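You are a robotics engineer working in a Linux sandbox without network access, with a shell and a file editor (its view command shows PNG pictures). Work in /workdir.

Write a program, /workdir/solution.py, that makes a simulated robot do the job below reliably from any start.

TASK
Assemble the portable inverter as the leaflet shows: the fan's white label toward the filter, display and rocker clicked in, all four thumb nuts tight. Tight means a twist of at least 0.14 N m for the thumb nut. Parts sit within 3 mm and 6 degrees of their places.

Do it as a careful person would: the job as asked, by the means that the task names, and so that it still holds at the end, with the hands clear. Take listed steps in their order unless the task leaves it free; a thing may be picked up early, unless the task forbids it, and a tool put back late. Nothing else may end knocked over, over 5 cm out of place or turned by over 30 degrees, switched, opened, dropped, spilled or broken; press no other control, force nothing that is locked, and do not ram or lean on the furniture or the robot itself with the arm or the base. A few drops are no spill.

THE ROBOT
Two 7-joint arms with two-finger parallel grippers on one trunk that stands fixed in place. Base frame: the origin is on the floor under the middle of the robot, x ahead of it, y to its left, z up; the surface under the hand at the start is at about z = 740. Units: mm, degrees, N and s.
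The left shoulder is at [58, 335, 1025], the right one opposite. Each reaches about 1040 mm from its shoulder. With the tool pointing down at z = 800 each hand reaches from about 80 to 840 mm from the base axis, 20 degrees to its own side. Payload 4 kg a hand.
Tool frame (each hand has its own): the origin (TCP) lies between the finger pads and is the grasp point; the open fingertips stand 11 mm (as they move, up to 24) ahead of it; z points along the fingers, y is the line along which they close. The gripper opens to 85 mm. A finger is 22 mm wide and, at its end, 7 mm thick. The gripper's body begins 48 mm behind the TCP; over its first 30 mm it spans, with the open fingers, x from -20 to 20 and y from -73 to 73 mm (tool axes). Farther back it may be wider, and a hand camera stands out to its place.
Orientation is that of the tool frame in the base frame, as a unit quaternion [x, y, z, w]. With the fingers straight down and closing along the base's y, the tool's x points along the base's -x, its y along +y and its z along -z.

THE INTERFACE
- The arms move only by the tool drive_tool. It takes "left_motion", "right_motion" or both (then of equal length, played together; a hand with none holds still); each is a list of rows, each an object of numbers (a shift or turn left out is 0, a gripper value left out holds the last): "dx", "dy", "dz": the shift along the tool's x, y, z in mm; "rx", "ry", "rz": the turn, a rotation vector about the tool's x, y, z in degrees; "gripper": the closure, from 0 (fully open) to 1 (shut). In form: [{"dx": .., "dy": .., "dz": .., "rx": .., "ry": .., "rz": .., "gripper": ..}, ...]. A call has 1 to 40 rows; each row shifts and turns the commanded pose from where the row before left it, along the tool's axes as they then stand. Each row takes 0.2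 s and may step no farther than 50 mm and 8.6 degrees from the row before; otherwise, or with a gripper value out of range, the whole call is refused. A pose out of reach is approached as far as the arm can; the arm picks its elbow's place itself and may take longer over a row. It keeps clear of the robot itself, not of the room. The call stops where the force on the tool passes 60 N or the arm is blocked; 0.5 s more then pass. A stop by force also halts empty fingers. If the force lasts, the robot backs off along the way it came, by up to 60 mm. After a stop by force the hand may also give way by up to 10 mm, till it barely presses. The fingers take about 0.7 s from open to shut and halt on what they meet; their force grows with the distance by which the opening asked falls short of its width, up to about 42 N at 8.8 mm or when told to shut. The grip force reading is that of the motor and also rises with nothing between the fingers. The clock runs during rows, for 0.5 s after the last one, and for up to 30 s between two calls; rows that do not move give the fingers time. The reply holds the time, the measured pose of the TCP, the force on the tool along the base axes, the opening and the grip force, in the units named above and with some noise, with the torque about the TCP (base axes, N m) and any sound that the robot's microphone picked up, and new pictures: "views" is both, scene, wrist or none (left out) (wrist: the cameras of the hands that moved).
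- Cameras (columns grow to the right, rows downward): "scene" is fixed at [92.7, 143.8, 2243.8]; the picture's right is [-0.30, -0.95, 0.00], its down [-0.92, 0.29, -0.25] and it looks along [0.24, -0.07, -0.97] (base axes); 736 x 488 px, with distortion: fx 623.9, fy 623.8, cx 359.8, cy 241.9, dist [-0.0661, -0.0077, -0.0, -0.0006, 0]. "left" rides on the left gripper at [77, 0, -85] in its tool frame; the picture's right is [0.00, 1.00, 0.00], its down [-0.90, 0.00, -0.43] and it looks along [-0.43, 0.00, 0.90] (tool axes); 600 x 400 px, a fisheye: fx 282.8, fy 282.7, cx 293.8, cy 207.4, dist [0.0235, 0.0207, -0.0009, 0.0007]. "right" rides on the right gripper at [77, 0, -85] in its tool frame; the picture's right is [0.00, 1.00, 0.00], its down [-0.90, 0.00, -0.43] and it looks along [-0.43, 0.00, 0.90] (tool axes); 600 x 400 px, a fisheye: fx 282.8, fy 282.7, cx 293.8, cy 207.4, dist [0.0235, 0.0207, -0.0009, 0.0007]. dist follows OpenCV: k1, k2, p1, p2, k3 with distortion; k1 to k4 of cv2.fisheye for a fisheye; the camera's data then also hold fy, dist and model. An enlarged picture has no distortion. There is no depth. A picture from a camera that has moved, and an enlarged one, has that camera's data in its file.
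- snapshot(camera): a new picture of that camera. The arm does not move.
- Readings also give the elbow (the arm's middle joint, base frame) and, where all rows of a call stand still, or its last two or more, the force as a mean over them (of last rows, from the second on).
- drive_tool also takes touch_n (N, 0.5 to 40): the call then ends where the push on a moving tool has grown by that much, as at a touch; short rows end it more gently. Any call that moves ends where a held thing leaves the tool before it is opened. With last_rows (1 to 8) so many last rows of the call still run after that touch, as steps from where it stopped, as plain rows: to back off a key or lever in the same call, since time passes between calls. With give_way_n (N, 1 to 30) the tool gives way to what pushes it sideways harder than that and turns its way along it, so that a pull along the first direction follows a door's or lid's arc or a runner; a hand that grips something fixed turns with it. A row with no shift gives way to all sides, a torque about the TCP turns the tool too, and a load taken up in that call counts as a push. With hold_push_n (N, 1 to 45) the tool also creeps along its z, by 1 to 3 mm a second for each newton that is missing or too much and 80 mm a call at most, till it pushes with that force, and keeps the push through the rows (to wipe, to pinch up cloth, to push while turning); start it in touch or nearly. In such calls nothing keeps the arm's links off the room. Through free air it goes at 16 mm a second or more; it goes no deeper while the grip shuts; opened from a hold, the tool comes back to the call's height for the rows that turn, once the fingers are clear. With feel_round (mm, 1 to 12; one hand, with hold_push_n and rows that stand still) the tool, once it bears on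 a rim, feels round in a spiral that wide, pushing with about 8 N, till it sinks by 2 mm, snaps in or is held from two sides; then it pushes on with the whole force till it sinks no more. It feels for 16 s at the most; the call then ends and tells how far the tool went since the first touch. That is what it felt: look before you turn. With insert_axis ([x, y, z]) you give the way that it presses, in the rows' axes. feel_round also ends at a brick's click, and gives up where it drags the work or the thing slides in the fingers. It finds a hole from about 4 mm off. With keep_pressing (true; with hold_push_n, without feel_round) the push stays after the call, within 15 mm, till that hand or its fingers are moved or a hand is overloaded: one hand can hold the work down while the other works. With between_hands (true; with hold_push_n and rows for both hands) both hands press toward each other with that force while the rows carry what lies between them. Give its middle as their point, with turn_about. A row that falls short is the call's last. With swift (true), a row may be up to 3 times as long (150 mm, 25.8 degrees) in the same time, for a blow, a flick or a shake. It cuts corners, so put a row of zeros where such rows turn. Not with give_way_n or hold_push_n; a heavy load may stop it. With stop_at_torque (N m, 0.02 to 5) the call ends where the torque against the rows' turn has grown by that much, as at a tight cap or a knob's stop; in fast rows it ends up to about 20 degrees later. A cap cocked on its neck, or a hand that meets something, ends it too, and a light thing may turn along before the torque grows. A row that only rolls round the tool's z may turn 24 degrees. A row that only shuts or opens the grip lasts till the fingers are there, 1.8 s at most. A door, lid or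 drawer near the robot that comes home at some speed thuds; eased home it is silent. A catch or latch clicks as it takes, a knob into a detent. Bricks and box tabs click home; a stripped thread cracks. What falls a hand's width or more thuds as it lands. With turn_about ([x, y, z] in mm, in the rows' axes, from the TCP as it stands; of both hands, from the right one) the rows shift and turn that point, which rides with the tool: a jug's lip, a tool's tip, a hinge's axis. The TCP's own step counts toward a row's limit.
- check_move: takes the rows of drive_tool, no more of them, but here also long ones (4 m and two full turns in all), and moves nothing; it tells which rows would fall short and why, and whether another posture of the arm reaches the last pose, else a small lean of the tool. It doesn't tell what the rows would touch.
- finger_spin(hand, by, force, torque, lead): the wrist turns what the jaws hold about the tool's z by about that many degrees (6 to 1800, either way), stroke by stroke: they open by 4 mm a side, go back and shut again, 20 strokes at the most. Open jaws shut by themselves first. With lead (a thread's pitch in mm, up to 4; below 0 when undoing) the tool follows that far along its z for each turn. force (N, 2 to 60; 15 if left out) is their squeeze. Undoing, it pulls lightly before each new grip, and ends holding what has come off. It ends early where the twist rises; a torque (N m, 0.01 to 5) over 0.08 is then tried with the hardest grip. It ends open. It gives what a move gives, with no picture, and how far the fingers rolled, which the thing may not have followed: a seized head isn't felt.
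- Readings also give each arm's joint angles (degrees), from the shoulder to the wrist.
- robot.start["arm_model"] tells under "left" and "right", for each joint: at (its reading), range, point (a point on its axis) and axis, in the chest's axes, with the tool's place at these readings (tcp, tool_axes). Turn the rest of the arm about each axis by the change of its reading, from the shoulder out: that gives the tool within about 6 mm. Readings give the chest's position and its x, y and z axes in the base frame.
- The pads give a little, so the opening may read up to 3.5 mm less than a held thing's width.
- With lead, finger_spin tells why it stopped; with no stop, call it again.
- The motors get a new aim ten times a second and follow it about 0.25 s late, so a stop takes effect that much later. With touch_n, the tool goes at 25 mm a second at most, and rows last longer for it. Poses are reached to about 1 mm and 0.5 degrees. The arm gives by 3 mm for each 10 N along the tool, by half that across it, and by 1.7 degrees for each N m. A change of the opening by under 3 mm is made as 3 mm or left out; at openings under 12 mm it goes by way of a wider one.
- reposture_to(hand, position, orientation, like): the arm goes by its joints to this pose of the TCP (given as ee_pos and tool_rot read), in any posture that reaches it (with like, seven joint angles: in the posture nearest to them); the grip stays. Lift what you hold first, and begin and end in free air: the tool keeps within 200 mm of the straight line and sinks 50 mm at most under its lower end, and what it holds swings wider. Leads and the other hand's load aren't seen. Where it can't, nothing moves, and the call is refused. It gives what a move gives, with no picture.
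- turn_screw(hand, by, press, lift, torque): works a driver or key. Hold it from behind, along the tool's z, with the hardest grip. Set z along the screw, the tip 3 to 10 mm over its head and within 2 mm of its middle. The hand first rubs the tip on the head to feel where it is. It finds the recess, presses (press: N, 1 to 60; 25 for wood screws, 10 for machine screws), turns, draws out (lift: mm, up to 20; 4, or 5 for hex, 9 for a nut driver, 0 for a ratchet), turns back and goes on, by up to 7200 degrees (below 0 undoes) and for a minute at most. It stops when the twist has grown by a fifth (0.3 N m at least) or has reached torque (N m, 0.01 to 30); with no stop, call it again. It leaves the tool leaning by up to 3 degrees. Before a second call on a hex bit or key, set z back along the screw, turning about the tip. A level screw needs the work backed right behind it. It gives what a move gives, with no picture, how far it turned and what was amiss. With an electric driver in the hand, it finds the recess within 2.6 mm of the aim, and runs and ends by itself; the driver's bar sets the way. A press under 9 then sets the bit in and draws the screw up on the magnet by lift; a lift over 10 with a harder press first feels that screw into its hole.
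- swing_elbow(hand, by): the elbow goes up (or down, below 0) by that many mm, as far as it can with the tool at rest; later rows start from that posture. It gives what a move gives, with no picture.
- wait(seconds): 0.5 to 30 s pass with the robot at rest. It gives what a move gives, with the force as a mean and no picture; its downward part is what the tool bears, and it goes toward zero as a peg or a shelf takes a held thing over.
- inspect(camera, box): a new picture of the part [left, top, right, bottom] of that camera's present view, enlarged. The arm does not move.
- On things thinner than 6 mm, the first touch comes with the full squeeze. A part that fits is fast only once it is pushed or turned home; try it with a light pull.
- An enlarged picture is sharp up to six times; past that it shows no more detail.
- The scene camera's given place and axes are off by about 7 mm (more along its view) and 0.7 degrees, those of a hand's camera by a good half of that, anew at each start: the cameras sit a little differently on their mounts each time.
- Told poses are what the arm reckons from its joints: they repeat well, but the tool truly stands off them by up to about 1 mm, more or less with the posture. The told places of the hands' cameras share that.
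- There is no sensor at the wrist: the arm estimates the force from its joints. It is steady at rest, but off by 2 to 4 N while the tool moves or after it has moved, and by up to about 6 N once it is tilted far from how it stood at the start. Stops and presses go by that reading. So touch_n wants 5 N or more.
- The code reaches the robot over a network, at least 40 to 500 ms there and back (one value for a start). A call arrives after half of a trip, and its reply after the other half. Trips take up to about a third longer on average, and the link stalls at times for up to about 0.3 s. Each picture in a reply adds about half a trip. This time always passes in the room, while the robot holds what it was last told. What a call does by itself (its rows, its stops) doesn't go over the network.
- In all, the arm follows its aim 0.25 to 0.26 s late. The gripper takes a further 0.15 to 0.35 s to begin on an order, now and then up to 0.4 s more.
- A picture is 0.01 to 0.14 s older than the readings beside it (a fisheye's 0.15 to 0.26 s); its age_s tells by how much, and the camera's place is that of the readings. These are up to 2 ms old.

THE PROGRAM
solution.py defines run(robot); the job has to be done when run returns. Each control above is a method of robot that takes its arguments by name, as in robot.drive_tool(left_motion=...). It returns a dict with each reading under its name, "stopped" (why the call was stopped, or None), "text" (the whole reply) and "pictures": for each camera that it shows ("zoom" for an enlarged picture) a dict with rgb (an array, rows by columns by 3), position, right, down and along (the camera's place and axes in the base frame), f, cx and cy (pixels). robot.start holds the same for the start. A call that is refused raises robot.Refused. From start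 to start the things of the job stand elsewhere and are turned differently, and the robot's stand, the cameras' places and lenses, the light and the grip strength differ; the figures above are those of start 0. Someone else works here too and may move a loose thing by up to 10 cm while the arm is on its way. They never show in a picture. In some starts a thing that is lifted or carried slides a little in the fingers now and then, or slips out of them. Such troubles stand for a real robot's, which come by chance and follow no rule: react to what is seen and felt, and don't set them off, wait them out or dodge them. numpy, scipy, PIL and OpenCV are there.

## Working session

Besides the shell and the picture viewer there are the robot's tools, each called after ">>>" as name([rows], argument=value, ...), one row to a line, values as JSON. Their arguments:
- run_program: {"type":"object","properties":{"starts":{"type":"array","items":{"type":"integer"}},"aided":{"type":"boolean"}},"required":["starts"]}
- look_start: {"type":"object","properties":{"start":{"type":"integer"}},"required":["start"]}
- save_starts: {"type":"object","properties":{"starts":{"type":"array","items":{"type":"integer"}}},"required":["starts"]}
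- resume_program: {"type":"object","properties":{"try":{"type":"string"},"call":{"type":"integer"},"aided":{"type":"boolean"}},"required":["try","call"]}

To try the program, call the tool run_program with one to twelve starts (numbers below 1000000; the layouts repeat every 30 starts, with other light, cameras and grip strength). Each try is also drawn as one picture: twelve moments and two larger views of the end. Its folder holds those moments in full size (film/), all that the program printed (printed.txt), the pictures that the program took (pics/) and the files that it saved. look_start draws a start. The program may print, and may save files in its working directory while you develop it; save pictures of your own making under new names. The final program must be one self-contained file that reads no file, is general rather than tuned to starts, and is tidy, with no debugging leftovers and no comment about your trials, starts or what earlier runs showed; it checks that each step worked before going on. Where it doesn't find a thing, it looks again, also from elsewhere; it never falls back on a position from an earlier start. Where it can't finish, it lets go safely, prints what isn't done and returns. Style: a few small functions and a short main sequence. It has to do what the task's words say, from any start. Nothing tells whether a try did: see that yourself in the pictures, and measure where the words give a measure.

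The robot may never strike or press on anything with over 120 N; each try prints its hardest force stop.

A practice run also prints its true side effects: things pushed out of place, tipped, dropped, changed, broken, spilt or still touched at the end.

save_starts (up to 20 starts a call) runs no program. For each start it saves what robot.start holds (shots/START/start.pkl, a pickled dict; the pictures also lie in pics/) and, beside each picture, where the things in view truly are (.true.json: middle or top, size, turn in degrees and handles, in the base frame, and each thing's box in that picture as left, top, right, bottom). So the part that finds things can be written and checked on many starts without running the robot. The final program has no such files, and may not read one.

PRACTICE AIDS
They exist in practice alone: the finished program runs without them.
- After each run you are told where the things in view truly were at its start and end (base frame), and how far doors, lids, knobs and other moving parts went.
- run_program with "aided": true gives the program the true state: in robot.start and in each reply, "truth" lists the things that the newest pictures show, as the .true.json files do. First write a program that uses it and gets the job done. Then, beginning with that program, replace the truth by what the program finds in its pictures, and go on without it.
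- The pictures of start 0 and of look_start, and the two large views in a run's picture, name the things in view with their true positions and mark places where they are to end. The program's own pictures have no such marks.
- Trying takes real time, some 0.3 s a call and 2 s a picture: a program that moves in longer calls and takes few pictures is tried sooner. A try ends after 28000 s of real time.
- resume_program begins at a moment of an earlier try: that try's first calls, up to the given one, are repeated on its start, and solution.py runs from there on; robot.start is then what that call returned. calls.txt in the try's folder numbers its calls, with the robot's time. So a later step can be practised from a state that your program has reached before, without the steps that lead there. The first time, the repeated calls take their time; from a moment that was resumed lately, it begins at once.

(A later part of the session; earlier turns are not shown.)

```bash
cd /workdir && cat src/e_arm.py src/f_bench.py
```

```text
# ---------------------------------------------------------------- the arms

UPPER_ARM, FOREARM, WRIST_TO_TCP = 421.0, 314.5, 309.5
DOWN = turn(y=180)
GIVE = 0.3  # mm that an arm yields for each newton
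LOST = "left the tool"
WIDE_BOX = [124, 0, 464, 340]
PAD_BOXES = [[115, 225, 255, 365], [335, 225, 475, 365]]


def rows_between(start, end, step):
    distance, angle = apart(start, end)
    count = max(1, math.ceil(distance / step), math.ceil(angle / min(6, step)))
    spin = rotation_of(inverse(start) @ end) / count
    shifts = [(end - start)[:3, 3] @ (start @ turn(*spin * i))[:3, :3] / count for i in range(count)]
    return [dict(zip(("dx", "dy", "dz", "rx", "ry", "rz"), map(float, (*part, *spin)))) for part in shifts]


class Arm:
    def __init__(self, robot, side, sign, clicks):
        self.robot, self.side, self.clicks = robot, side, clicks
        self.sign, self.signs = sign, np.array([-sign, 1, sign, 1, sign, 1, sign])
        self.shoulder = np.array([60.0, 330 * sign, 1025])
        self.load = self.grip = self.hold = None  # the thing in the hand, and its pose there
        self.read(robot.start)
        self.aim = self.parking = self.pose
        self.lens = robot.start["pictures"][side]
        self.mount = inverse(self.pose) @ camera_pose(self.lens)
        self.mount_error, self.table_tint = np.eye(4), None

    def read(self, reply):
        self.pose = shift(*reply[f"{self.side}_ee_pos"])
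        self.pose[:3, :3] = Rotation.from_quat(reply[f"{self.side}_tool_rot"]).as_matrix()
        self.opening = min(85.0, max(0.0, reply[f"{self.side}_opening"]))
        self.joints = np.array(reply[f"{self.side}_joint angles"])
        if self.load:
            self.load.pose = self.pose @ self.hold

    def call(self, control, **arguments):
        reply = getattr(self.robot, control)(**arguments)
        self.read(reply)
        self.clicks += [sound for sound in ("snap", "click") if sound in str(reply.get("heard"))]
        if reply["stopped"] or control in ("reposture_to", "finger_spin"):
            self.aim = self.pose
        if self.load and (LOST in (reply["stopped"] or "") or self.opening < 0.5):
            thing, self.load.pose, self.load = self.load, None, None
            raise Trouble(f"the {thing.name} slipped from the fingers")
        return reply

    def posture(self, pose):
        """Joint angles for a pose with the elbow straight over the arm's line, or None."""
        reach = apply(pose, (0, 0, -WRIST_TO_TCP)) - self.shoulder
        length = math.hypot(*reach)
        if not 300 < length < 729 or reach[0] < 130:
            return None
        swing = heading(reach)
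        lift = arccos(reach[2] / length) - arccos((UPPER_ARM ** 2 + length ** 2 - FOREARM ** 2) / (2 * UPPER_ARM * length))
        elbow = arccos((length ** 2 - UPPER_ARM ** 2 - FOREARM ** 2) / (2 * UPPER_ARM * FOREARM))
        hand = turn(y=-lift - elbow) @ turn(z=-swing) @ pose
        for way in SIDES:
            twist, bend = heading(way * hand[:, 2]), way * arccos(hand[2, 2])
            roll = -heading(way * hand[2])
            if abs(twist) < 135 and abs(bend) < 112 and abs(roll) < 168:
                return self.signs * (swing, lift, 0, elbow, twist, bend, roll)
        return None

    def pose_at(self, joints):
        pose = shift(*self.shoulder)
        lengths = 0, 0, UPPER_ARM, FOREARM, 0, 0, WRIST_TO_TCP
        for axis, angle, length in zip("zyzyzyz", self.signs * joints, lengths):
            pose = pose @ turn(**{axis: angle}) @ shift(z=length)
        return pose @ turn(z=180)

    def strain(self, *poses):
        """A cost that grows near the joints' limits; inf if the wrist would have to flip between the poses."""
        postures = [self.posture(pose) for pose in poses]
        if any(joints is None for joints in postures) or np.ptp(postures, 0).max() > 70:
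            return math.inf
        _, _, _, elbow, twist, bend, roll = np.abs(postures).T
        excesses = [35 - elbow, (twist - 70) / 3, 25 - bend, bend - 100, (roll - 140) / 2]
        return np.maximum(0, excesses).sum(0).max() / 6

    def bodies(self, pose=None):
        """The hand and its load as (pose, shape) pairs."""
        pose = self.pose if pose is None else pose
        return [(pose, hand_shape(round(self.opening)))] + ([(pose @ self.hold, self.load.shape)] if self.load else [])

    def drive(self, rows, **options):
        return self.call("drive_tool", **{f"{self.side}_motion": rows}, **options)

    def feel_to(self, pose, step=3.0, touch=8.0):
        """Goes straight to a pose; tells why it stopped short, if it did."""
        rows = rows_between(self.aim, pose, step)
        for first in range(0, len(rows), 40):
            stopped = self.drive(rows[first:first + 40], **({"touch_n": touch} if touch else {}))["stopped"]
            if stopped:
                return stopped
        self.aim = pose
        return None

    def move_to(self, pose, step=25.0):
        """Goes straight to a pose in free air, making up for what a push before took from the way."""
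        for _ in range(3):
            stopped = self.feel_to(pose, step, touch=None)
            if stopped and LOST not in stopped:
                raise Trouble(f"the {self.side} arm was {stopped}")
            if apart(self.pose, pose)[0] < 3:
                return
            self.aim = self.pose
        raise Trouble(f"the {self.side} arm falls short")

    def push_down(self, force, **options):
        reply = self.drive([{}] * 8, hold_push_n=force, insert_axis=(-self.aim[2, :3]).tolist(), **options)
        self.aim = self.pose if reply["stopped"] else shift(z=-GIVE * force) @ self.pose

    def swing_to(self, pose, halvings=2):
        """Goes to a pose by the joints, in two halves where the robot finds no way."""
        joints, orientation = self.posture(pose), Rotation.from_matrix(pose[:3, :3]).as_quat()
        if joints is None:
            raise Trouble(f"the {self.side} arm falls short")
        try:
            stopped = self.call("reposture_to", hand=self.side, position=pose[:3, 3].tolist(),
                                orientation=orientation.tolist(), like=joints.tolist())["stopped"]
        except self.robot.Refused:
            if not halvings:
                raise
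            self.swing_to(self.pose_at((self.joints + joints) / 2 * (1, 1, 0, 1, 1, 1, 1)), halvings - 1)
            self.swing_to(pose, halvings - 1)
            return
        if stopped:
            raise Trouble(f"the {self.side} arm was stopped: {stopped}")
        self.aim = pose

    def open_to(self, opening):
        if abs(min(opening, 85) - self.opening) > 1.5:
            self.drive([{"gripper": float(np.clip(1 - opening / 85, 0, 1))}])

    def inspect(self, box, with_fingers=False):
        self.call("wait", seconds=0.5)
        picture = self.robot.inspect(camera=self.side, box=box)["pictures"]["zoom"]
        view = View(picture, camera_pose(picture) @ self.mount_error, self.table_tint)
        if not with_fingers:
            view.block(self.pose, finger_shape(round(self.opening)))
        return view

    def view(self, point, radius):
        """An enlarged picture of what lies round a point."""
        local = apply(inverse(self.pose @ self.mount @ self.mount_error), point)
        angle = math.atan2(math.hypot(*local[:2]), local[2])
        centre = (self.lens["cx"], self.lens["cy"]) + self.lens["f"] * angle * unit(local[:2])
        half = int(np.clip(self.lens["f"] * math.atan(radius / math.hypot(*local)), 45, 170))
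        column, row = np.clip(centre, half, np.subtract((600, 400), half)).astype(int).tolist()
        return self.inspect([column - half, row - half, column + half, row + half])

    def camera_at(self, place, yaw, slant):
        """The pose that puts the camera at a place, looking that far off straight down."""
        pitch = arccos(self.mount[2, 2]) - slant
        return shift(*place) @ turn(z=yaw) @ DOWN @ turn(y=pitch) @ shift(*-self.mount[:3, 3])


# ---------------------------------------------------------------- the bench

CRUISE_Z = TABLE_Z + 140  # hands and loads travel above this
SEEN, LIKELY, SURE = 0.3, 0.42, 0.5  # levels of support
SURVEY_OFFSETS = (0, 0), (30, -40), (-50, -25)
SURVEY_PLACES = {"right": [(400, -330), (520, -240), (400, -60)], "left": [(400, 430), (520, 260), (400, 110)]}
PLATE_SLOTS = [shift(55.1 * a, 0, 7) @ way for a in SIDES for way in HALF_TURN]
STAND_SLOTS = {"filter": [shift(z=7)], "outlet": PLATE_SLOTS, "louvre": PLATE_SLOTS}


@dataclass(eq=False)
class Thing:
    name: str
    shape: Shape
    pose: np.ndarray = None

    @property
    def centre(self):
        return apply(self.pose, self.shape.middle)


class Bench:
    """The arms, and what is known of the things on the table and of the room round it."""

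    def __init__(self, robot):
        self.clicks = []  # heard lately
        self.arms = [Arm(robot, "right", -1, self.clicks), Arm(robot, "left", 1, self.clicks)]
        shapes = [("chassis", chassis_shape()), ("cover", cover_shape()), ("board", board_shape()),
                  ("stand", stand_shape()), ("filter", filter_shape()), ("outlet", outlet_shape()),
                  ("louvre", louvre_shape()), *[("rail", rail_shape())] * 2, ("fan", fan_shape()),
                  ("display", module_shape(22.85, 20, (18.07, 11.06), 19.2, "dull", "mint")),
                  ("rocker", module_shape(12.25, 9.3, (7.6, 11.95), 21.7, "shade", "red")),
                  *[("nut", nut_shape())] * 4]
        self.things = [Thing(name, shape) for name, shape in shapes]
        self.chassis, self.first_place = self.things[0], None
        self.table, self.room = Shape(), []
        self.table.solid((0, 1300), span(900), (0, TABLE_Z))
        self.open_table, self.wall_y = np.zeros(GRID.shape[:2], bool), None
        self.missed = []  # poses of the tool at which a grip failed
        self.offsets = itertools.cycle(SURVEY_OFFSETS)

    def named(self, name):
        return [thing for thing in self.things if thing.name == name]

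    def missing(self):
        return [thing for thing in self.things if thing.pose is None]

    def other(self, arm):
        return self.arms[arm is self.arms[0]]

    def holder(self, thing):
        return next((arm for arm in self.arms if arm.load is thing), None)

    def pairs(self, *without):
        return [(thing.pose, thing.shape) for thing in self.things if thing.pose is not None and thing not in without]

    def build_in(self, thing, place):
        """Makes a part one with the chassis; the cover's lines take over from those it hides."""
        self.things.remove(thing)
        self.chassis.shape = self.chassis.shape.joined(thing.shape, place)
        if thing.name == "cover":
            self.chassis.shape.marks = thing.shape.marks + np.pad(place[:3, 3], (0, 7))

    # ---- moving about

    def drawn_in(self, arm, pose, inward=0.0):
        """The pose drawn toward the arm's home, as far as asked or needed to reach it."""
        homeward = np.subtract((430, 230 * arm.sign), pose[:2, 3])
        poses = (shift(*homeward * share) @ pose for share in np.arange(inward, 1.01, 0.03))
        return next((drawn for drawn in poses if arm.posture(drawn) is not None), pose)

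    def raised(self, arm, pose, inward=0.0):
        """The pose lifted to cruising height."""
        lowest = min(apply(body, shape.corners)[:, 2].min() for body, shape in arm.bodies(pose))
        return self.drawn_in(arm, shift(z=max(0.0, CRUISE_Z - lowest)) @ pose, inward)

    def rise(self, arm, inward=0.0):
        pose = self.raised(arm, arm.aim, inward)
        if apart(pose, arm.aim)[0] > 3:
            arm.move_to(pose)

    def swing_gap(self, arm, start, end):
        """The least clearance on the way between two poses."""
        first, last = arm.posture(start), arm.posture(end)
        if last is None:
            return -math.inf
        obstacles = self.pairs(arm.load) + self.room + self.other(arm).bodies()
        return min(gap(*body, obstacles, 20) for joints in np.linspace(arm.joints if first is None else first, last, 16)
                   for body in arm.bodies(arm.pose_at(joints)))

    def travel(self, arm, pose):
        """Takes the hand to cruising height over a pose, by the most direct way that is clear."""
        ways = []
        for inwards in sorted(itertools.product((0, 0.25, 0.6, 1), repeat=2), key=sum):
            start, end = self.raised(arm, arm.aim, inwards[0]), self.raised(arm, pose, inwards[1])
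            ways.append((self.swing_gap(arm, start, end), inwards[0], end))
            if ways[-1][0] > 15:
                break
        clearance, inward, end = max(ways, key=lambda way: way[0])
        if clearance < 0:
            raise Trouble(f"the {arm.side} arm has no clear way")
        self.rise(arm)
        self.rise(arm, inward)
        if max(apart(end, arm.aim)) > 1:
            arm.swing_to(end)
        if apart(end, self.raised(arm, pose))[0] > 3:
            arm.move_to(self.raised(arm, pose))

    def park(self, arm):
        if apart(arm.aim, arm.parking)[0] > 3:
            self.travel(arm, arm.parking)
            arm.open_to(85)

    def choose_parking(self, arm):
        """A place at the arm's own side, from where its camera watches the chassis."""
        x, y, z = self.chassis.centre
        place = max(x - 230, 330), max(y + 390 * arm.sign, self.wall_y + 140), z + 330
        sight = self.chassis.centre - place
        arm.parking = arm.camera_at(place, heading(sight), arccos(-unit(sight)[2]))

    def overlook(self, arm, point, yaws=range(0, 360, 20)):
        """Takes the hand to where its camera looks down on a point."""
        def effort(pose):
            joints = arm.posture(pose)
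            if joints is None or gap(pose, hand_shape(85), self.room) < 10:
                return math.inf
            return np.abs(joints - arm.joints).max() + 2 * arccos(-pose[2, 2])

        poses = [arm.camera_at(point + (turn(z=yaw) @ turn(y=-slant))[:3, 2] * 300, yaw, slant)
                 for yaw in yaws for slant in (25, 40)]
        self.travel(arm, min(poses, key=effort))

    # ---- looking

    def sweep_poses(self, arm, offset):
        askew = math.copysign(26, arm.joints[6] * arm.sign)  # the wrist can't point the camera at the shoulder
        ahead = 0 if self.chassis.pose is None else np.clip(self.chassis.centre[0] - 570, 0, 90)
        places = np.add(SURVEY_PLACES[arm.side], (offset[0] + ahead, offset[1] * arm.sign))
        return [arm.camera_at((*place, 1190), heading(place - arm.shoulder[:2]) + askew, 20) for place in places]

    def sweep(self, arm, offset):
        """Wide views of the arm's half of the table."""
        views = []
        for pose in self.sweep_poses(arm, offset):
            self.travel(arm, pose)
            views.append(arm.inspect(WIDE_BOX))
            if arm.load:
                views[-1].block(*arm.bodies()[1])
        if arm.table_tint is None:
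            arm.table_tint = table_tint(views)
        for view in views:
            view.table_tint = arm.table_tint
        return views

    def close_views(self, arm, point, radius):
        """Two views of a point from different sides."""
        views = []
        for turned in (0, 70):
            yaw = heading(-arm.pose[:, 0])
            self.overlook(arm, point, [yaw + a * (turned + more) for a in SIDES for more in (0, 20, 40, 60)])
            views.append(arm.view(point, radius))
        return views

    def calibrate(self, arm, views):
        """Finds the camera's true place on the hand, and corrects the views for it."""
        chassis = self.chassis
        guess = self.search(chassis, Survey(views), LIKELY).pose if chassis.pose is None else chassis.pose
        if guess is None:
            raise Trouble("the chassis is not in sight")
        close, chassis.pose = self.close_views(arm, apply(guess, chassis.shape.middle), 160), None
        pads = [arm.inspect(box, with_fingers=True) for box in PAD_BOXES]
        arm.mount_error, chassis.pose = mount_error(pads, arm.pose, close, chassis.shape, guess), guess
        for view in views:
            view.pose = view.pose @ arm.mount_error

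    def spans(self, thing, pose, mm):
        """How far to look for a thing; one that stands upright stays so."""
        degrees = min(15, 40 * mm / thing.shape.radius)
        return flat(mm, degrees) if pose[2, 2] > 0.9999 else free(mm, 2 * degrees)

    def check(self, thing, views, pose, mm):
        return recognise(views, thing.shape, pose, self.spans(thing, pose, mm), self.pairs(thing))

    def search(self, thing, survey, least, ways=None):
        """Looks for a thing in the stand, then lying on the table in so many of its ways."""
        taken, shape = footprint(self.pairs(thing)), thing.shape
        barred = (GRID[..., 0] > ndimage.grey_closing(self.far_edge(survey), 70)) & (shape.radius < 90)
        stand, best = self.named("stand")[0], Fit(None, least)
        slots = [stand.pose @ slot for slot in STAND_SLOTS.get(thing.name, []) if stand.pose is not None]
        for guesses in [slots, *(survey.guesses(shape, rest, taken, barred) for rest in shape.rests[:ways])]:
            for guess in guesses:
                found = self.check(thing, survey.views, guess, 2 if guesses is slots else max(8, shape.radius / 5))
                best = max(best, found, key=lambda candidate: candidate.support)
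                if best.support > SURE + 0.1:
                    break
            if best.support > SURE:
                break
        return best

    def far_edge(self, survey):
        """For each y of the grid, the x where the open table ends."""
        lying = self.pairs(*(arm.load for arm in self.arms))
        self.open_table |= ndimage.binary_opening(survey.bare > 0.5, iterations=3) | footprint(lying, 12)
        return np.where(self.open_table, GRID[..., 0], 0).max(0) * (self.open_table.sum(0) > 30)

    def map_room(self, survey):
        """Takes all beyond the open table for the leaning leaflet, and its right edge for a wall."""
        edge, ys, wall, beyond = self.far_edge(survey), GRID[0, :, 1], Shape(), Shape()
        self.wall_y, leaning = ys[np.flatnonzero(edge)[0]], shift(z=TABLE_Z) @ turn(y=28)
        wall.solid((0, 1300), (-900, self.wall_y + 5), (0, 2000))
        for i in range(0, len(ys), 10):
            x, y, z = apply(inverse(leaning), (edge[i:i + 10].min() - 3, ys[i], TABLE_Z))
            beyond.solid((x, x + 1300), (y, y + 10 * CELL), (z, z + 310))
        self.room = [(np.eye(4), wall), (leaning, beyond)]

    def identify(self, views):
        """Finds the plain cases first, then the rest with a closer look."""
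        survey = Survey(views)
        for thing in self.things:
            if thing.pose is not None and not self.holder(thing):
                found = self.check(thing, views, thing.pose, 12)
                thing.pose = found.pose if found.support > SURE else None
        for thing in self.missing():
            thing.pose = self.search(thing, survey, SURE, ways=1).pose
        self.map_room(survey)
        for thing in self.missing():
            guess = self.search(thing, survey, SEEN).pose
            if guess is not None:
                arm = self.arms[int(guess[1, 3] > 0)]
                views += self.close_views(arm, apply(guess, thing.shape.middle), thing.shape.radius + 60)
                self.park(arm)
                found = self.check(thing, views[-2:], guess, 8)
                thing.pose = (found if found.support > SURE else self.search(thing, Survey(views), LIKELY)).pose
        self.map_room(survey)

    def survey(self):
        """Finds all things anew; for those that are missing it looks again from elsewhere."""
        views = []
        for arm in self.arms:
            arm.parking = self.sweep_poses(arm, (0, 0))[0]
            self.park(arm)
        for offset in itertools.islice(self.offsets, 2):
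            for arm in reversed(self.arms):
                swept = self.sweep(arm, offset)
                if not arm.mount_error[:3, 3].any():
                    self.calibrate(arm, swept)
                self.park(arm)
                views += swept
            self.identify(views)
            if not self.missing():
                break
        if self.chassis.pose is None:
            raise Trouble("the chassis is not in sight")
        if self.first_place is None:
            self.first_place = self.chassis.pose
        for arm in self.arms:
            self.choose_parking(arm)

    def refit(self, thing, views, spans, hands=()):
        """Measures a thing that should be about where it was."""
        others = self.pairs(thing) + [arm.bodies()[0] for arm in hands]
        found = fit(views, thing.shape, thing.pose, spans, others)
        if found.support * likeness(views, thing.shape, found.pose, others) ** 0.5 < SEEN:
            raise Trouble(f"the {thing.name} is not where it should be")
        thing.pose = found.pose
```

```bash
cd /workdir && cat src/g_plan.py src/d_find.py
```

```text
# ---------------------------------------------------------------- choosing grips

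PLAY = 9  # the fingers come and go this much wider than the thing
APPROACH, LIFT = 28, 35


@dataclass(eq=False)
class Grip:
    pose: np.ndarray  # of the tool, in the thing's frame
    width: float
    cost: float


@dataclass
class Hold:
    """A grip by an arm on a thing at a pose."""
    arm: Arm
    grip: Grip
    pose: np.ndarray
    lean: np.ndarray
    cost: float


@functools.cache
def grips_of(shape):
    """All grips on the shape's pinches, from every side where the hand clears the shape."""
    grips = []
    for pinch, angle, side in itertools.product(shape.pinches, range(0, 360, 15), SIDES):
        closing = side * np.eye(3)[pinch.axis]
        along = turn(*closing * angle)[:3, (pinch.axis + 1) % 3]
        slant = math.radians(45 - abs(angle % 90 - 45))
        depth = (pinch.depth - 11 * math.sin(slant)) / math.cos(slant)
        pose = shift(*(pinch.point + along * (depth - tip_z(pinch.width))))
        pose[:3, :3] = np.stack([np.cross(closing, along), closing, along], 1)
        if gap(pose, open_hand(pinch.width), [(np.eye(4), shape)]) > 0.5:
            for same in (symmetry @ pose for symmetry in shape.symmetries):
                if not any(np.abs(same - grip.pose).max() < 0.01 for grip in grips):
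                    grips.append(Grip(same, pinch.width, pinch.cost))
    return grips


def grip_in(arm):
    """The grip that a hand now has on its load."""
    return Grip(inverse(arm.hold), arm.grip.width, 0.0)


def open_hand(width):
    return hand_shape(min(85, round(width + PLAY)))


def crowding(bench, arm, tool, width, thing):
    """A cost for the neighbours of an open hand; inf where it doesn't fit or has no way there."""
    hand, obstacles = open_hand(width), bench.pairs(thing) + bench.room
    if gap(tool, hand, [(np.eye(4), bench.table)]) < 0.3:
        return math.inf
    clearance, before = gap(tool, hand, obstacles, 8), tool @ shift(z=-APPROACH)
    if clearance < 0.3 or min(gap(shift(z=z) @ before, hand, obstacles, 1) for z in (0, 40)) < 0.3:
        return math.inf
    above, parked = bench.drawn_in(arm, shift(z=110) @ before), [(bench.other(arm).parking, hand_shape(85))]
    if arm.strain(tool, before, above) == math.inf or min(gap(tool, hand, parked), gap(above, hand_shape(85), parked + bench.room)) < 10:
        return math.inf
    misses = sum(apart(missed, tool)[0] < 15 and abs(missed[:, 1] @ tool[:, 1]) > 0.9 for missed in bench.missed)
    across = max(0, -arm.sign * apply(tool, (0, 0, -WRIST_TO_TCP))[1] - 50)
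    return (8 - clearance) / 2 + 4 * misses + across / 60


def holds_at(bench, thing, poses, among=None, headroom=50, most_tilt=62, leans=(0,)):
    """For each arm and grip, the cheapest hold on the thing at any of these poses."""
    holds = {}
    for arm, grip in itertools.product(bench.arms, grips_of(thing.shape)) if among is None else among:
        options = []
        for pose, lean in itertools.product(poses, leans):
            tilt = arccos(-pose[2, :3] @ grip.pose[:3, 2])
            if tilt <= most_tilt:
                leaning = shift(z=18) @ turn(x=lean) @ shift(z=-18)
                tool = pose @ grip.pose @ leaning
                strain = arm.strain(tool, shift(z=headroom) @ tool)
                options.append(Hold(arm, grip, pose, leaning, grip.cost / 2 + strain + (tilt / 15) ** 1.5 + abs(lean)))
        for hold in sorted((hold for hold in options if hold.cost < math.inf), key=lambda hold: hold.cost):
            hold.cost += crowding(bench, arm, hold.pose @ grip.pose @ hold.lean, grip.width, thing)
            if hold.cost < math.inf:
                holds[arm, grip] = hold
                break
    return holds


def takes_of(bench, thing):
    """The holds on a thing where it lies; the hand may lean a little to get there."""
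    return holds_at(bench, thing, [thing.pose], headroom=LIFT, leans=(0, 4, -4, 8, -8))


def best_carry(takes, gives):
    """The cheapest (cost, take, give) with one arm and grip, or None."""
    def carry(take, give):
        first, last = (take.arm.posture(hold.pose @ hold.grip.pose @ hold.lean) for hold in (take, give))
        travel = np.abs(last - first).max() / 120 + np.abs(first - take.arm.joints).max() / 300
        return take.cost + give.cost + travel, take, give

    return min((carry(takes[key], gives[key]) for key in takes if key in gives), key=lambda way: way[0], default=None)


def cheapest(holds, count):
    """The best few holds of each arm."""
    ranked = sorted(holds, key=lambda key: holds[key].cost)
    return {key: holds[key] for side in ("right", "left") for key in [key for key in ranked if key[0].side == side][:count]}


def free_spots(bench, thing, rest):
    """Poses for the thing on the open table, the roomy ones between the arms first."""
    open_table = bench.open_table & ~footprint(bench.pairs(thing))
    room = ndimage.distance_transform_edt(open_table) * CELL
    merit = 4 * np.minimum(room, max(70, thing.shape.radius)) - np.linalg.norm(GRID - (430, 0), axis=2)
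    for _ in range(8):
        place = GRID[np.unravel_index(merit.argmax(), merit.shape)]
        merit[np.linalg.norm(GRID - place, axis=2) < 60] = -np.inf
        poses = [thing.shape.lying(rest, *place, yaw) for yaw in range(0, 360 // len(thing.shape.symmetries), 30)]
        yield [pose for pose in poses if open_table[footprint([(pose, thing.shape)], 15)].all()]


def best_relay(bench, thing, takes, gives):
    """A carry to a spot on the table from where another carry reaches the goal, or None."""
    takes, gives = cheapest(takes, 16), cheapest(gives, 8)
    for poses in free_spots(bench, thing, thing.shape.rests[0]):
        relays = []
        for pose in poses:
            second = best_carry(holds_at(bench, thing, [pose], gives), gives)
            first = second and best_carry(takes, holds_at(bench, thing, [pose], takes))
            if first:
                relays.append((first[0] + second[0], *first[1:]))
        if relays:
            return min(relays, key=lambda way: way[0])
    return None


def meeting_pose(bench, thing, take, give):
    """The (cost, pose) of the thing in the air at which both arms reach their grips best."""
    def cost(pose):
        tools = [(hold.arm, pose @ hold.grip.pose) for hold in (take, give)]
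        wrists_apart = sum(arm.sign * apply(tool, (0, 0, -WRIST_TO_TCP))[1] for arm, tool in tools)
        if wrists_apart < 260:
            return math.inf
        return sum(2 * arm.strain(tool, tool @ shift(z=-90)) + 3 * (1 + tool[2, 2]) ** 2 for arm, tool in tools)

    turns = Rotation.random(500, 0).as_rotvec(degrees=True)
    poses = [shift(x, 0, 1010) @ turn(*spin) @ shift(*-thing.shape.middle) for x in (430, 520) for spin in turns]
    return min(((cost(pose), pose) for pose in poses), key=lambda meeting: meeting[0])


def best_handover(bench, thing, takes, gives):
    """The cheapest (take, give, meeting pose) with two different arms, or None."""
    def clearance(take, give):
        return gap(take.grip.pose, open_hand(take.grip.width), [(give.grip.pose, open_hand(give.grip.width))], 12)

    pairs = [(take.cost + give.cost - clearance(take, give) / 3, take, give) for take in takes.values()
             for give in cheapest(gives, 8).values() if take.arm is not give.arm and clearance(take, give) > 4]
    for _, take, give in sorted(pairs, key=lambda pair: pair[0])[:12]:
        cost, pose = meeting_pose(bench, thing, take, give)
        if cost < 12:
            return take, give, pose
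    return None


# ---------------------------------------------------------------- finding things

ANY = (-9, 9)
NEUTRAL = ((-0.5, -0.12), (-0.12, 0.01))
COLOURS = {  # ranges of the three tints, less those of the table
    "table": ((-0.75, 0.45), (-0.09, 0.13), (-0.045, 0.045)),
    "pale": ((-0.55, 9), (-0.5, -0.1), (-0.12, 0.0)),
    "grey": ((-0.55, 0.3), (-0.5, -0.22), (-0.12, 0.0)),
    "dull": ((-9, 0.15), *NEUTRAL),
    "dark": ((-9, -0.35), (-0.55, -0.05), (-0.14, 0.04)),
    "shade": ((-9, -0.15), ANY, ANY),
    "black": ((-9, -0.7), ANY, ANY),
    "label": ((-0.6, 9), ANY, ANY),
    "blue": (ANY, (-9, -0.6), ANY),
    "mint": ((-0.4, 9), (-0.36, -0.12), (-0.015, 0.16)),
    "green": (ANY, (-0.9, 0.0), (0.04, 9)),
    "yellow": (ANY, (0.25, 9), (0.08, 9)),
    "red": (ANY, (0.0, 9), (-9, -0.16)),
}
CELL = 3.0
GRID = np.stack(np.meshgrid(np.arange(200, 1000, CELL), np.arange(-720, 780, CELL), indexing="ij"), -1)


def looks(view, colour, pixels):
    """From 0 to 1, how well these pixels match a colour."""
    tints = sample(view.tints, pixels) - view.table_tint
    low, high = np.float32(COLOURS[colour]).T
    inside = np.clip(0.5 + np.minimum(tints - low, high - tints) / np.float32([0.25, 0.06, 0.03]), 0, 1)
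    return inside[..., 0] * inside[..., 1] * inside[..., 2]


def table_tint(views):
    """The tints of the bare table, the commonest warm colour in the views."""
    tints = np.vstack([view.tints[::5, ::5].reshape(-1, 3) for view in views])
    tints = tints[(tints[:, 0] > 4) & (np.abs(tints[:, 1] - 0.25) < 0.45) & (np.abs(tints[:, 2]) < 0.15)]
    warm = tints[:, 1] > np.percentile(tints[:, 1], 85) - 0.07
    return np.median(tints[warm], axis=0)


def first_hits(shape, pose, starts, ends):
    """For rays that meet the shape: which rays, where, and on what colour."""
    shares = entries(apply(inverse(pose), starts), apply(inverse(pose), ends), shape.boxes)
    hit = np.isfinite(shares.min(1))
    points = (starts + (ends - starts) * np.where(hit, shares.min(1), 0)[:, None])[hit]
    return hit, points, np.array(shape.colours)[shares.argmin(1)[hit]]


def likeness(views, shape, pose, others=()):
    """From 0 to 1, how well the views show the shape's colours at this pose."""
    steps = np.linspace(-shape.radius, shape.radius, 36)
    fan_out = np.stack(np.meshgrid(steps, steps), -1).reshape(-1, 2)
    matches = {}
    for view in views:
        ends = apply(pose, shape.middle) + fan_out @ view.pose[:3, :2].T
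        _, points, colours = first_hits(shape, pose, view.eye, ends)
        seen = view.sees(points, others)
        for colour in set(colours[seen]) - {""}:
            matches.setdefault(colour, []).extend(looks(view, colour, view.project(points[seen & (colours == colour)])))
    weights = [min(len(values), 15) * len(values) ** 0.25 for values in matches.values()]
    logs = [math.log(0.05 + 0.95 * np.mean(values)) for values in matches.values()]
    return math.exp(np.average(logs, weights=weights)) if matches else 0.0


def top_pattern(shape, rest):
    """Weighted (point, colour) samples of a lying shape and the table round it, as seen from above."""
    steps, pitch = np.linspace(-shape.radius - 9, shape.radius + 9, 90, retstep=True)
    plane = np.stack(np.meshgrid(steps, steps, TABLE_Z), -1).reshape(-1, 3)
    hit, points, colours = first_hits(shape, shape.lying(rest), plane + (0, 0, 300), plane)
    outside = ndimage.distance_transform_edt(~hit.reshape(90, 90)).ravel() * pitch
    groups = {colour: points[colours == colour] for colour in sorted(set(colours) - {""})}
    shares = {colour: len(group) ** 0.3 for colour, group in groups.items()}
    groups["table"], shares["table"] = plane[(outside > 4) & (outside < 9)], 0.7 * sum(shares.values())
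    pattern = []
    for colour, group in groups.items():
        chosen = np.random.default_rng(0).permutation(group)[:30]
        pattern += [(point, colour, shares[colour] / sum(shares.values()) / len(chosen)) for point in chosen]
    return pattern


class Survey:
    """Views of the table, laid out as maps of how much each cell looks like a colour at a height."""

    def __init__(self, views):
        self.views = views
        self.bare = self.layer("table", TABLE_Z)[0]

    def layer(self, colour, z):
        """The best and the mean match over the views that show each cell."""
        points = np.dstack([GRID, np.full(GRID.shape[:2], z)])
        best, total, count = np.zeros((3, *GRID.shape[:2]), np.float32)
        for view in self.views:
            pixels = view.project(points)
            seen = sample(view.open, pixels)
            match = seen * looks(view, colour, pixels)
            best, total, count = np.maximum(best, match), total + match, count + seen
        return best, total / np.maximum(count, 1)

    def guesses(self, shape, rest, taken, barred, count=5):
        """The likeliest poses for the shape lying that way, outside the cells that are taken or barred."""
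        border = int(shape.radius * 1.5 / CELL) + 6

        @functools.cache
        def layer(colour, z):
            match = self.bare if colour == "table" else sum(self.layer(colour, z)) / 2 * (1 - 0.7 * self.bare)
            return np.pad(np.where(taken, np.float32(0.6 * (colour == "table")), match * ~barred), border)

        pattern, (rows, columns) = top_pattern(shape, rest), self.bare.shape
        scores, yaws = np.zeros((2, rows, columns), np.float32)
        for yaw in np.linspace(0, 360, 4 * int(4 + shape.radius / 9), endpoint=False):
            score, turned = np.zeros_like(scores), turn(z=yaw)
            for point, colour, weight in pattern:
                i, j = np.rint(apply(turned, point)[:2] / CELL).astype(int) + border
                score += np.float32(weight) * layer(colour, 8 * round(point[2] / 8))[i:i + rows, j:j + columns]
            yaws[score > scores] = yaw
            scores = np.maximum(scores, score)
        scores[ndimage.maximum_filter(barred, 5)] = 0
        for _ in range(count):
            peak = np.unravel_index(scores.argmax(), scores.shape)
            if scores[peak] > 0.5:
                yield shape.lying(rest, *GRID[peak], yaws[peak])
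            scores[np.linalg.norm(GRID - GRID[peak], axis=2) < 20] = 0


def on_open_table(views, shape, pose, others):
    """From 0 to 1, how much of what is seen just round the shape is bare table."""
    centre, size, angle = cv2.minAreaRect(np.float32(apply(pose, shape.corners)[:, :2]))
    outline = np.insert(cv2.boxPoints((centre, np.add(size, 14).tolist(), angle)), 2, TABLE_Z, axis=1)
    points = np.linspace(outline, np.roll(outline, 1, 0), 10, endpoint=False).reshape(-1, 3)
    matches = [looks(view, "table", view.project(points[view.sees(points, [*others, (pose, shape)])])) for view in views]
    return np.mean(np.hstack([*matches, np.ones(8)]))


def best_views(views, shape, pose, count=3):
    """The views that show most of the shape, the nearer ones first."""
    corners = apply(pose, shape.corners)
    merits = [view.sees(corners).mean() ** 2 / math.dist(view.eye, corners.mean(0)) for view in views]
    return [views[i] for i in np.argsort(merits)[::-1][:count] if merits[i] > 0] or views[:1]


def recognise(views, shape, pose, spans, others=()):
    """Fits the shape near a pose, either way round; the support also counts the colours on and round it."""
    views, fits = best_views(views, shape, pose), []
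    for yaw in (0, 180) if len(shape.symmetries) == 1 else (0,):
        found = fit(views, shape, moved(shape, pose, np.array([0, 0, 0, 0, 0, yaw])), spans, others)
        setting = min(1.0, 0.25 + on_open_table(views, shape, found.pose, others))
        fits.append(Fit(found.pose, found.support * likeness(views, shape, found.pose, others) * setting))
    return max(fits, key=lambda found: found.support)


def footprint(pairs, grown=0):
    """The cells under these (pose, shape) pairs."""
    cells = np.zeros(GRID.shape[:2], np.uint8)
    for pose, shape in pairs:
        corners = (apply(pose, shape.corners)[:, :2] - GRID[0, 0]) / CELL
        cv2.fillConvexPoly(cells, cv2.convexHull(np.rint(corners[:, ::-1]).astype(np.int32)), 1)
    return ndimage.maximum_filter(cells, 2 * round(grown / CELL) + 1) > 0
```

```bash
cd /workdir && cat src/a_geometry.py src/b_models.py
```

```text
"""Assembles the portable inverter. Units: mm, degrees, N; poses are 4x4 matrices."""
import contextlib
import copy
import functools
import itertools
import math
from dataclasses import dataclass

import cv2
import numpy as np
from scipy import ndimage, optimize
from scipy.spatial.transform import Rotation

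TABLE_Z = 740.0
SIDES = (1, -1)


class Trouble(Exception):
    """A step did not work out."""


# ---------------------------------------------------------------- geometry

def shift(x=0.0, y=0.0, z=0.0):
    pose = np.eye(4)
    pose[:3, 3] = x, y, z
    return pose


def turn(x=0.0, y=0.0, z=0.0):
    """The pose of a rotation vector."""
    pose = np.eye(4)
    pose[:3, :3] = cv2.Rodrigues(np.radians([x, y, z]))[0]
    return pose


def inverse(pose):
    return np.linalg.inv(pose)


def apply(pose, points):
    return np.asarray(points, float) @ pose[:3, :3].T + pose[:3, 3]


def unit(vectors):
    return vectors / (np.linalg.norm(vectors, axis=-1, keepdims=True) + 1e-12)


def span(half, middle=0.0):
    return middle - half, middle + half


def rotation_of(pose):
    return Rotation.from_matrix(pose[:3, :3]).as_rotvec(degrees=True)


def heading(vector):
    return math.degrees(math.atan2(vector[1], vector[0]))


def arccos(value):
    return math.degrees(math.acos(min(1.0, max(-1.0, value))))


def apart(a, b):
    """Distance and angle between two poses."""
    return np.linalg.norm(a[:3, 3] - b[:3, 3]), arccos((np.sum(a[:3, :3] * b[:3, :3]) - 1) / 2)


class Shape:
    """A thing in its own frame: coloured boxes, the lines that a camera sees, and where to grip it."""

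    def __init__(self, spacing=3.0, colour=""):
        self.spacing, self.colour = spacing, colour
        self.boxes, self.colours = np.zeros((0, 2, 3)), []
        self.marks = np.zeros((0, 10))  # point, direction, normal of a flat figure, radius of a rod
        self.pinches = []
        self.symmetries = [np.eye(4)]
        self.rests = [np.eye(4)]  # the ways it can lie on the table

    def line(self, start, end, radius=0.0, normal=(0, 0, 0)):
        start, end = np.array(start, float), np.array(end, float)
        count = max(1, round(2.2 * np.sqrt(np.linalg.norm(end - start) / self.spacing)))
        marks = [[*(start + (end - start) * (i + 0.8) / (count + 0.6)), *unit(end - start), *normal, radius]
                 for i in range(count)]
        self.marks = np.vstack([self.marks, marks])

    def outline(self, corners):
        for start, end in zip(corners, corners[1:] + corners[:1]):
            self.line(start, end)

    def frame(self, xs, ys, zs):
        """The edges of a box, or of a rectangle or line where ranges are single numbers."""
        corners = list(itertools.product(*map(np.atleast_1d, (xs, ys, zs))))
        normal = (np.ptp(corners, 0) == 0) * (len(corners) == 4)
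        for start, end in itertools.combinations(corners, 2):
            if np.count_nonzero(np.subtract(start, end)) == 1:
                self.line(start, end, normal=normal)

    def ring(self, centre, radius, axis=2):
        u, v = np.delete(np.eye(3), axis, 0)
        angles = np.linspace(0, 2 * np.pi, round(10 * np.sqrt(radius / self.spacing)), endpoint=False)
        marks = [[*(centre + radius * (c * u + s * v)), *(c * v - s * u), *np.eye(3)[axis], 0]
                 for c, s in zip(np.cos(angles), np.sin(angles))]
        self.marks = np.vstack([self.marks, marks])

    def solid(self, xs, ys, zs, colour=None):
        self.boxes = np.vstack([self.boxes, [np.sort([xs, ys, zs]).T]])
        self.colours = self.colours + [self.colour if colour is None else colour]
        self.corners = np.array([corner for box in self.boxes for corner in itertools.product(*box.T)])
        self.middle = (self.corners.min(0) + self.corners.max(0)) / 2
        self.radius = np.linalg.norm(self.corners - self.middle, axis=1).max()

    def box(self, xs, ys, zs, colour=None):
        self.solid(xs, ys, zs, colour)
        self.frame(xs, ys, zs)

    def rod(self, start, end, radius, colour=None):
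        self.line(start, end, radius)
        self.line(start, end, -radius)
        pad = 0.8 * radius * np.equal(start, end)
        self.solid(*zip(np.minimum(start, end) - pad, np.maximum(start, end) + pad), colour)

    def joined(self, other, pose):
        """A copy that also has the other shape's boxes, at a pose square to its axes."""
        whole = copy.copy(self)
        for box, colour in zip(other.boxes, other.colours):
            whole.solid(*apply(pose, box).T, colour)
        return whole

    def lying(self, rest, x=0.0, y=0.0, yaw=0.0):
        """Its pose on the table, with its middle over a point."""
        pose = rest @ shift(*-self.middle)
        return shift(x, y, TABLE_Z - apply(pose, self.corners)[:, 2].min()) @ turn(z=yaw) @ pose


def entries(starts, ends, boxes, margin=0.0):
    """At what share of its length each ray enters each box grown by the margin; inf if never."""
    starts = np.reshape(starts, (-1, 1, 3))
    rays = np.reshape(ends, (-1, 1, 3)) - starts + 1e-9
    low, high = (boxes[:, 0] - margin - starts) / rays, (boxes[:, 1] + margin - starts) / rays
    enter, leave = np.minimum(low, high).max(2), np.maximum(low, high).min(2)
    return np.where((enter < leave) & (leave > 0), enter, np.inf)


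def hidden(points, eye, pose, shape, margin):
    """Which points have the shape between them and the eye."""
    off_ray = np.linalg.norm(np.cross(unit(points - eye), apply(pose, shape.middle) - eye), axis=1)
    near, back = off_ray < shape.radius + 1, inverse(pose)
    near[near] = (entries(apply(back, points[near]), apply(back, eye), shape.boxes, margin) < 1).any(1)
    return near


def gap(pose, shape, others, enough=40.0):
    """The least clearance, up to enough, between a shape and other (pose, shape) pairs."""
    least, back = enough, inverse(pose)
    for other_pose, other in others:
        relative = back @ other_pose
        if math.dist(apply(relative, other.middle), shape.middle) - shape.radius - other.radius > least:
            continue
        turned = relative[:3, :3].T
        axes = np.vstack([np.eye(3), turned, np.cross(np.eye(3)[:, None], turned).reshape(9, 3)])
        axes = unit(axes[np.abs(axes).max(1) > 1e-3]).T
        between = np.abs((shape.boxes.mean(1) @ axes)[:, None] - apply(relative, other.boxes.mean(1)) @ axes)
        widths = (np.ptp(shape.boxes, 1) @ np.abs(axes))[:, None] + np.ptp(other.boxes, 1) @ np.abs(turned @ axes)
        least = min(least, (between - widths / 2).max(2).min())
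    return least


# ---------------------------------------------------------------- the parts and the hand

STUD_X, STUD_Y = 119.38, 49.66
FLOOR_Z = 5.7  # top of the chassis' base plate
HALF_TURN = [np.eye(4), turn(z=180)]


@dataclass
class Pinch:
    """Pads close along an axis on a point, and their tips pass that point by the depth."""
    point: tuple
    axis: int
    width: float
    depth: float
    cost: float = 0.0


def stud_shape():
    """What shows of a stud above the cover."""
    shape = Shape(0.3)
    shape.rod((0, 0, 1), (0, 0, 6), 2.47)
    shape.ring((0, 0, 8), 1.4)
    return shape


def chassis_shape():
    shape = Shape(3)
    shape.box(span(131), span(55.76), (2.44, FLOOR_Z), "pale")
    shape.solid(span(128), span(53), (0, 2.44))
    for a, b in itertools.product(SIDES, SIDES):
        post = a * 112.34, a * 126.44
        shape.box(post, (b * 45.16, b * 53.17), (FLOOR_Z, 80))
        shape.solid(post, (b * 46, b * 52.46), (80, 82))
        shape.frame(post, (b * 46, b * 52.46), 82)
        for outer, inner, top in ((114.33, 117.85, 116.45), (124.43, 120.93, 122.32)):
            shape.solid((a * outer, a * inner), (b * 40.62, b * 45.16), (FLOOR_Z, 82))
            shape.frame((a * outer, a * top), (b * 40.62, b * 45.16), 82)
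            shape.frame(a * outer, b * 40.62, (FLOOR_Z, 76))
        shape.rod((a * STUD_X, b * STUD_Y, 82), (a * STUD_X, b * STUD_Y, 91), 2.47)
        shape.ring((a * STUD_X, b * STUD_Y, 92), 1.4)
        shape.pinches.append(Pinch((a * STUD_X, b * 49, 74), 0, 14.1, 10))
        peg = a * 60.19 - 8.03, b * 36.62
        shape.rod((*peg, FLOOR_Z), (*peg, 10.6), 2.47)
        shape.ring((*peg, 12.63), 1.21)
    shape.frame((83.51, 117.15), span(32.85), (FLOOR_Z, 19.7))
    shape.frame((85.82, 106.84), span(30.61), FLOOR_Z)
    shape.frame((85.05, 107.49), span(31.3), 19.7)
    for xs in ((83.51, 85.4), (107.2, 109.6), (115.3, 117.15)):
        shape.solid(xs, span(32.85), (FLOOR_Z, 19.7), "dark")
    for b in SIDES:
        shape.solid((83.51, 117.15), (b * 31, b * 32.85), (FLOOR_Z, 19.7), "dark")
    return shape


def rail_shape():
    shape = Shape(1.5, "pale")
    shape.box(span(88.2), span(8.1), (0, 7.78))
    shape.solid(span(88.2), (2.56, 8.1), (0, 13))
    shape.solid(span(88.2), (4.49, 8.1), (0, 17.75))
    shape.frame(span(88.2), (4.49, 8.1), 17.75)
    shape.frame(span(84.6), 2.56, 7.78)
    for a in SIDES:
        shape.frame(span(2.83, a * 60.17), span(2.83, -2.53), 7.78)
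        shape.solid((a * 84.6, a * 88.2), span(8.1), (0, 13))
        shape.solid((a * 86.41, a * 88.2), span(8.1), (0, 17.75))
        shape.frame((a * 86.41, a * 88.2), (-8.1, 2.56), 17.75)
        shape.frame(a * 88.2, span(8.1), (7.78, 17.75))
    shape.pinches = [Pinch((x, 0, 6), 1, 16.2, 4, abs(x) / 8) for x in (0, 25, -25, 50, -50)]
    shape.rests += [turn(x=-90), turn(x=135)]
    return shape


def fan_shape():
    shape = Shape(2.5, "dark")
    corner = [(30, 20.1), (28.1, 27.6), (27.6, 28.1), (20.1, 30)]
    for x in (10, 6.46, -6.46, -10):
        shape.outline([apply(shift(z=30) @ turn(x=angle), (x, y, z)) for angle in (0, 90, 180, 270) for y, z in corner])
    for a, (y, z) in itertools.product(SIDES, corner[::3] + corner[1:2]):
        shape.solid((a * 6.46, a * 10), span(y), span(z, 30))
    shape.solid(span(9), span(27), span(27, 30))
    shape.solid((9, 10.4), span(7), span(7, 30), "label")
    shape.solid((-9, -10.1), span(7), span(7, 30), "black")
    shape.ring((10.5, 0, 30), 10.6, 0)
    for a, b in itertools.product(SIDES, SIDES):
        shape.ring((-10, 25 * a, 30 + 25 * b), 1.74, 0)
    shape.pinches = [Pinch((0, 0, 52), 0, 20, 8), Pinch((-1, 0, 42), 1, 60, 8, 2)]
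    shape.rests += [turn(y=90), turn(y=-90)]
    return shape


def filter_shape():
    shape = Shape(2, "dull")
    shape.box(span(1.9), span(30), (0, 60))
    for a in SIDES:
        shape.frame(a * 1.9, span(26), span(26, 30))
        for bar in (-9, 9):
            shape.frame(a * 1.9, span(0.9, bar), span(26, 30))
            shape.frame(a * 1.9, span(26), span(0.9, 30 + bar))
    shape.pinches = [Pinch((0, 0, 56), 0, 3.8, 3), Pinch((0, 0, 25), 1, 60, 1, 2)]
    shape.symmetries = HALF_TURN
    shape.rests = [turn(y=90)]
    return shape


def board_shape():
    shape = Shape(2)
    shape.box(span(84), span(41), (2.53, 4.13), "green")
    shape.solid(span(78), span(30), (0, 2.53))
    shape.box((0.58, 44.48), (-4.07, 10.05), (12, 47.8), "yellow")
    shape.solid((6, 39), (-11, 17), (4, 38))
    shape.box((-10.93, 55.04), (-41.04, -19.26), (28.1, 48), "pale")
    shape.solid((-10.93, 55.04), (-24, -19.26), (4, 28.1))
    shape.box((-78.74, -54.29), (-14.35, -4.68), (5, 25.2), "red")
    shape.solid((-80, -60), (-3, 31), (4, 39))
    for x, y, top, radius in ((-4, 31.06, 39.1, 6.8), (65.7, 17.5, 30, 5.9), (67.2, 0, 30, 5.9)):
        shape.ring((x, y, top), radius)
        shape.rod((x, y, 5), (x, y, top), radius + 1)
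    shape.pinches = [Pinch((14, -15.5, 44), 1, 51.1, 4.5)]
    return shape


def plate_shape():
    shape = Shape(1.5, "dark")
    shape.box(span(1.25), span(44.6), (0, 75.8))
    for y in (0, 22, -22):
        shape.pinches += [Pinch((0, y, 69), 0, 2.5, 7, abs(y) / 4), Pinch((0, y, 37.9), 2, 75.8, 4, 1 + abs(y) / 20)]
    shape.pinches += [Pinch((0, b * 38, 34), 0, 2.5, 6, 1) for b in SIDES] + [Pinch((0, 0, 6), 0, 2.5, 6, 1)]
    return shape


def outlet_shape():
    shape = plate_shape()
    shape.box((-4.9, -1.25), span(22.9), (14, 58.4), "label")
    shape.box((1.25, 10.6), span(18.44), (19.2, 55.3))
    for y, z in ((0, 44.7), (9.55, 32.6), (-9.55, 32.6)):
        shape.ring((-4.9, y, z), 2.6, 0)
    shape.rests = [turn(y=90), turn(y=-90)]
    return shape


def louvre_shape():
    shape = plate_shape()
    for b, colour in ((1, "dark"), (-1, "red")):
        shape.rod((1.25, b * 22.08, 62.3), (19.3, b * 22.08, 62.3), 7.08, colour)
        shape.ring((19.36, b * 22.08, 62.3), 5.6, 0)
    shape.spacing = 12
    for a, slit in itertools.product(SIDES, range(8)):
        shape.frame(a * 1.25, span(28), span(1.24, 8.39 + 5.42 * slit))
    shape.pinches += [Pinch((12.5, 0, 62.3), 1, 58.3, 7)]
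    shape.pinches += [Pinch((12.5, b * 22.08, 62.3), axis, 14.1, 7, 3) for b in SIDES for axis in (1, 2)]
    shape.rests = [turn(y=-90), turn(y=74)]
    shape.rests += [turn(y=lean) @ turn(x=roll) for lean in (-40, 0, 40) for roll in (0, 90, 180, 270)]
    return shape


def cover_shape():
    shape = Shape(1.5, "blue")
    for xs, ys in (((-131.3, -100.58), span(14)), ((-59.93, 70.41), span(14)), ((90, 131.3), span(14)),
                   (span(131.3), (13.31, 55.9)), (span(131.3), (-13.31, -55.9))):
        shape.solid(xs, ys, (75.44, 77.44))
    shape.frame(span(131.3), span(55.9), 77.44)
    shape.frame((-100.58, -59.93), span(13.31), 77.44)
    shape.frame((70.41, 90), span(13.31), 77.44)
    for b in SIDES:
        shape.box(span(131.3), (b * 53.93, b * 55.9), (0, 77.4))
        shape.box((b * 36.9, b * 47.5), span(6.8), (77.44, 98), "dark")
        for a in SIDES:
            shape.frame(span(3.13, a * 119.33), span(3.13, b * 49.63), 77.44)
    shape.box(span(47.7), span(7.8), (98, 108), "dark")
    shape.pinches = [Pinch((0, 0, 103), 1, 15.6, 11)]
    return shape


def module_shape(bezel, body, face, top, bezel_colour, colour):
    """The display or the rocker: a body under a bezel, with a coloured face."""
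    shape = Shape(0.7, bezel_colour)
    shape.box(span(bezel), span(15.9), (11.2, 18.95))
    shape.box(span(body), span(13), (2, 11.2), "shade")
    shape.solid(span(body - 1), span(12), (0, 2))
    shape.solid(span(face[0]), span(face[1]), (18, top), colour)
    shape.frame(span(face[0]), span(face[1]), (19.1, top) if top > 20 else top)
    shape.pinches = [Pinch((0, 0, 15), 1, 31.8, 2.3), Pinch((0, 0, 15), 0, 2 * bezel, 2.3)]
    shape.symmetries = HALF_TURN
    shape.rests += [turn(x=180), turn(x=78), turn(y=78)]
    return shape


def nut_shape():
    shape = Shape(0.4, "pale")
    for x, y in ((10.3, 4), (7.8, 7.8), (4, 10.3)):
        shape.solid(span(x), span(y), (3, 12.9))
    shape.solid(span(5), span(5), (0, 3))
    shape.solid(span(1.3), span(1.3), (0, 13), "shade")
    shape.ring((0, 0, 13), 10.25)
    shape.ring((0, 0, 13), 2.82)
    shape.line((0, 0, 4), (0, 0, 11), 11.06)
    shape.line((0, 0, 4), (0, 0, 11), -11.06)
    shape.pinches = [Pinch((0, 0, 8), 1, 22, 5)]
    shape.symmetries = [turn(z=yaw) for yaw in range(0, 360, 30)]
    shape.rests += [turn(x=90)]
    return shape


def stand_shape():
    shape = Shape(4)
    shape.box(span(80.1), span(55.9), (0, 7), "grey")
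    for a, b in itertools.product(SIDES, SIDES):
        shape.box(span(7, a * 55.1), (b * 46, b * 53.1), (7, 37))
        for c in SIDES:
            shape.solid((a * 55.1 + c * 1.6, a * 55.1 + c * 5), (b * 40.56, b * 46), (7, 37))
    shape.box(span(5.38), span(33.8), (7, 20.9))
    return shape


def tip_z(opening):
    """How far the fingertips stand ahead of the TCP."""
    return math.sqrt(57.5 ** 2 - (opening / 2 - 5.6) ** 2) - 33.2


@functools.cache
def finger_shape(opening):
    shape, inner, tip = Shape(0.5), opening / 2, tip_z(opening)
    for b in SIDES:
        shape.solid(span(11), (b * inner, b * (inner + 7.2)), (tip - 37.5, tip))
        shape.solid(span(7.5), (b * inner, b * (inner + 14)), (tip - 38, tip - 6))
        shape.solid(span(20), (b * inner, b * (inner + 33)), (tip - 58, tip - 37))
    shape.solid(span(20), span(max(50, inner + 31)), (-95, tip - 58))
    shape.solid(span(20), span(69), (-100, -52))
    return shape


@functools.cache
def hand_shape(opening):
    """Fingers, body, cameras and wrist, the latter with some room around them."""
    shape = copy.copy(finger_shape(opening))
    shape.solid(span(41), span(41), (-150, -58))
    shape.solid((-57, 70), span(20), (-120, -74))
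    shape.solid((60, 106), span(21), (-116, -70))
    shape.solid((-48, 87), span(52), (-200, -130))
    shape.solid(span(50), span(50), (-360, -150))
    return shape


def pad_shape():
    """The lines that a hand's camera sees on its own open fingers."""
    shape = Shape(1.5)
    for b in SIDES:
        shape.solid(span(11), (b * 42.75, b * 49.4), (-26.45, 5))
        shape.frame(-11, b * 42.75, (-18, 5))
        for y in (42.75, 44.35, 49.4):
            shape.frame(11, b * y, (-26.45, 5))
    shape.spacing = 0.3
    for b in SIDES:
        shape.frame(11, (b * 44.35, b * 49.4), -26.45)
        shape.frame(10, (b * 43.25, b * 48.9), 9.1)
    return shape
```

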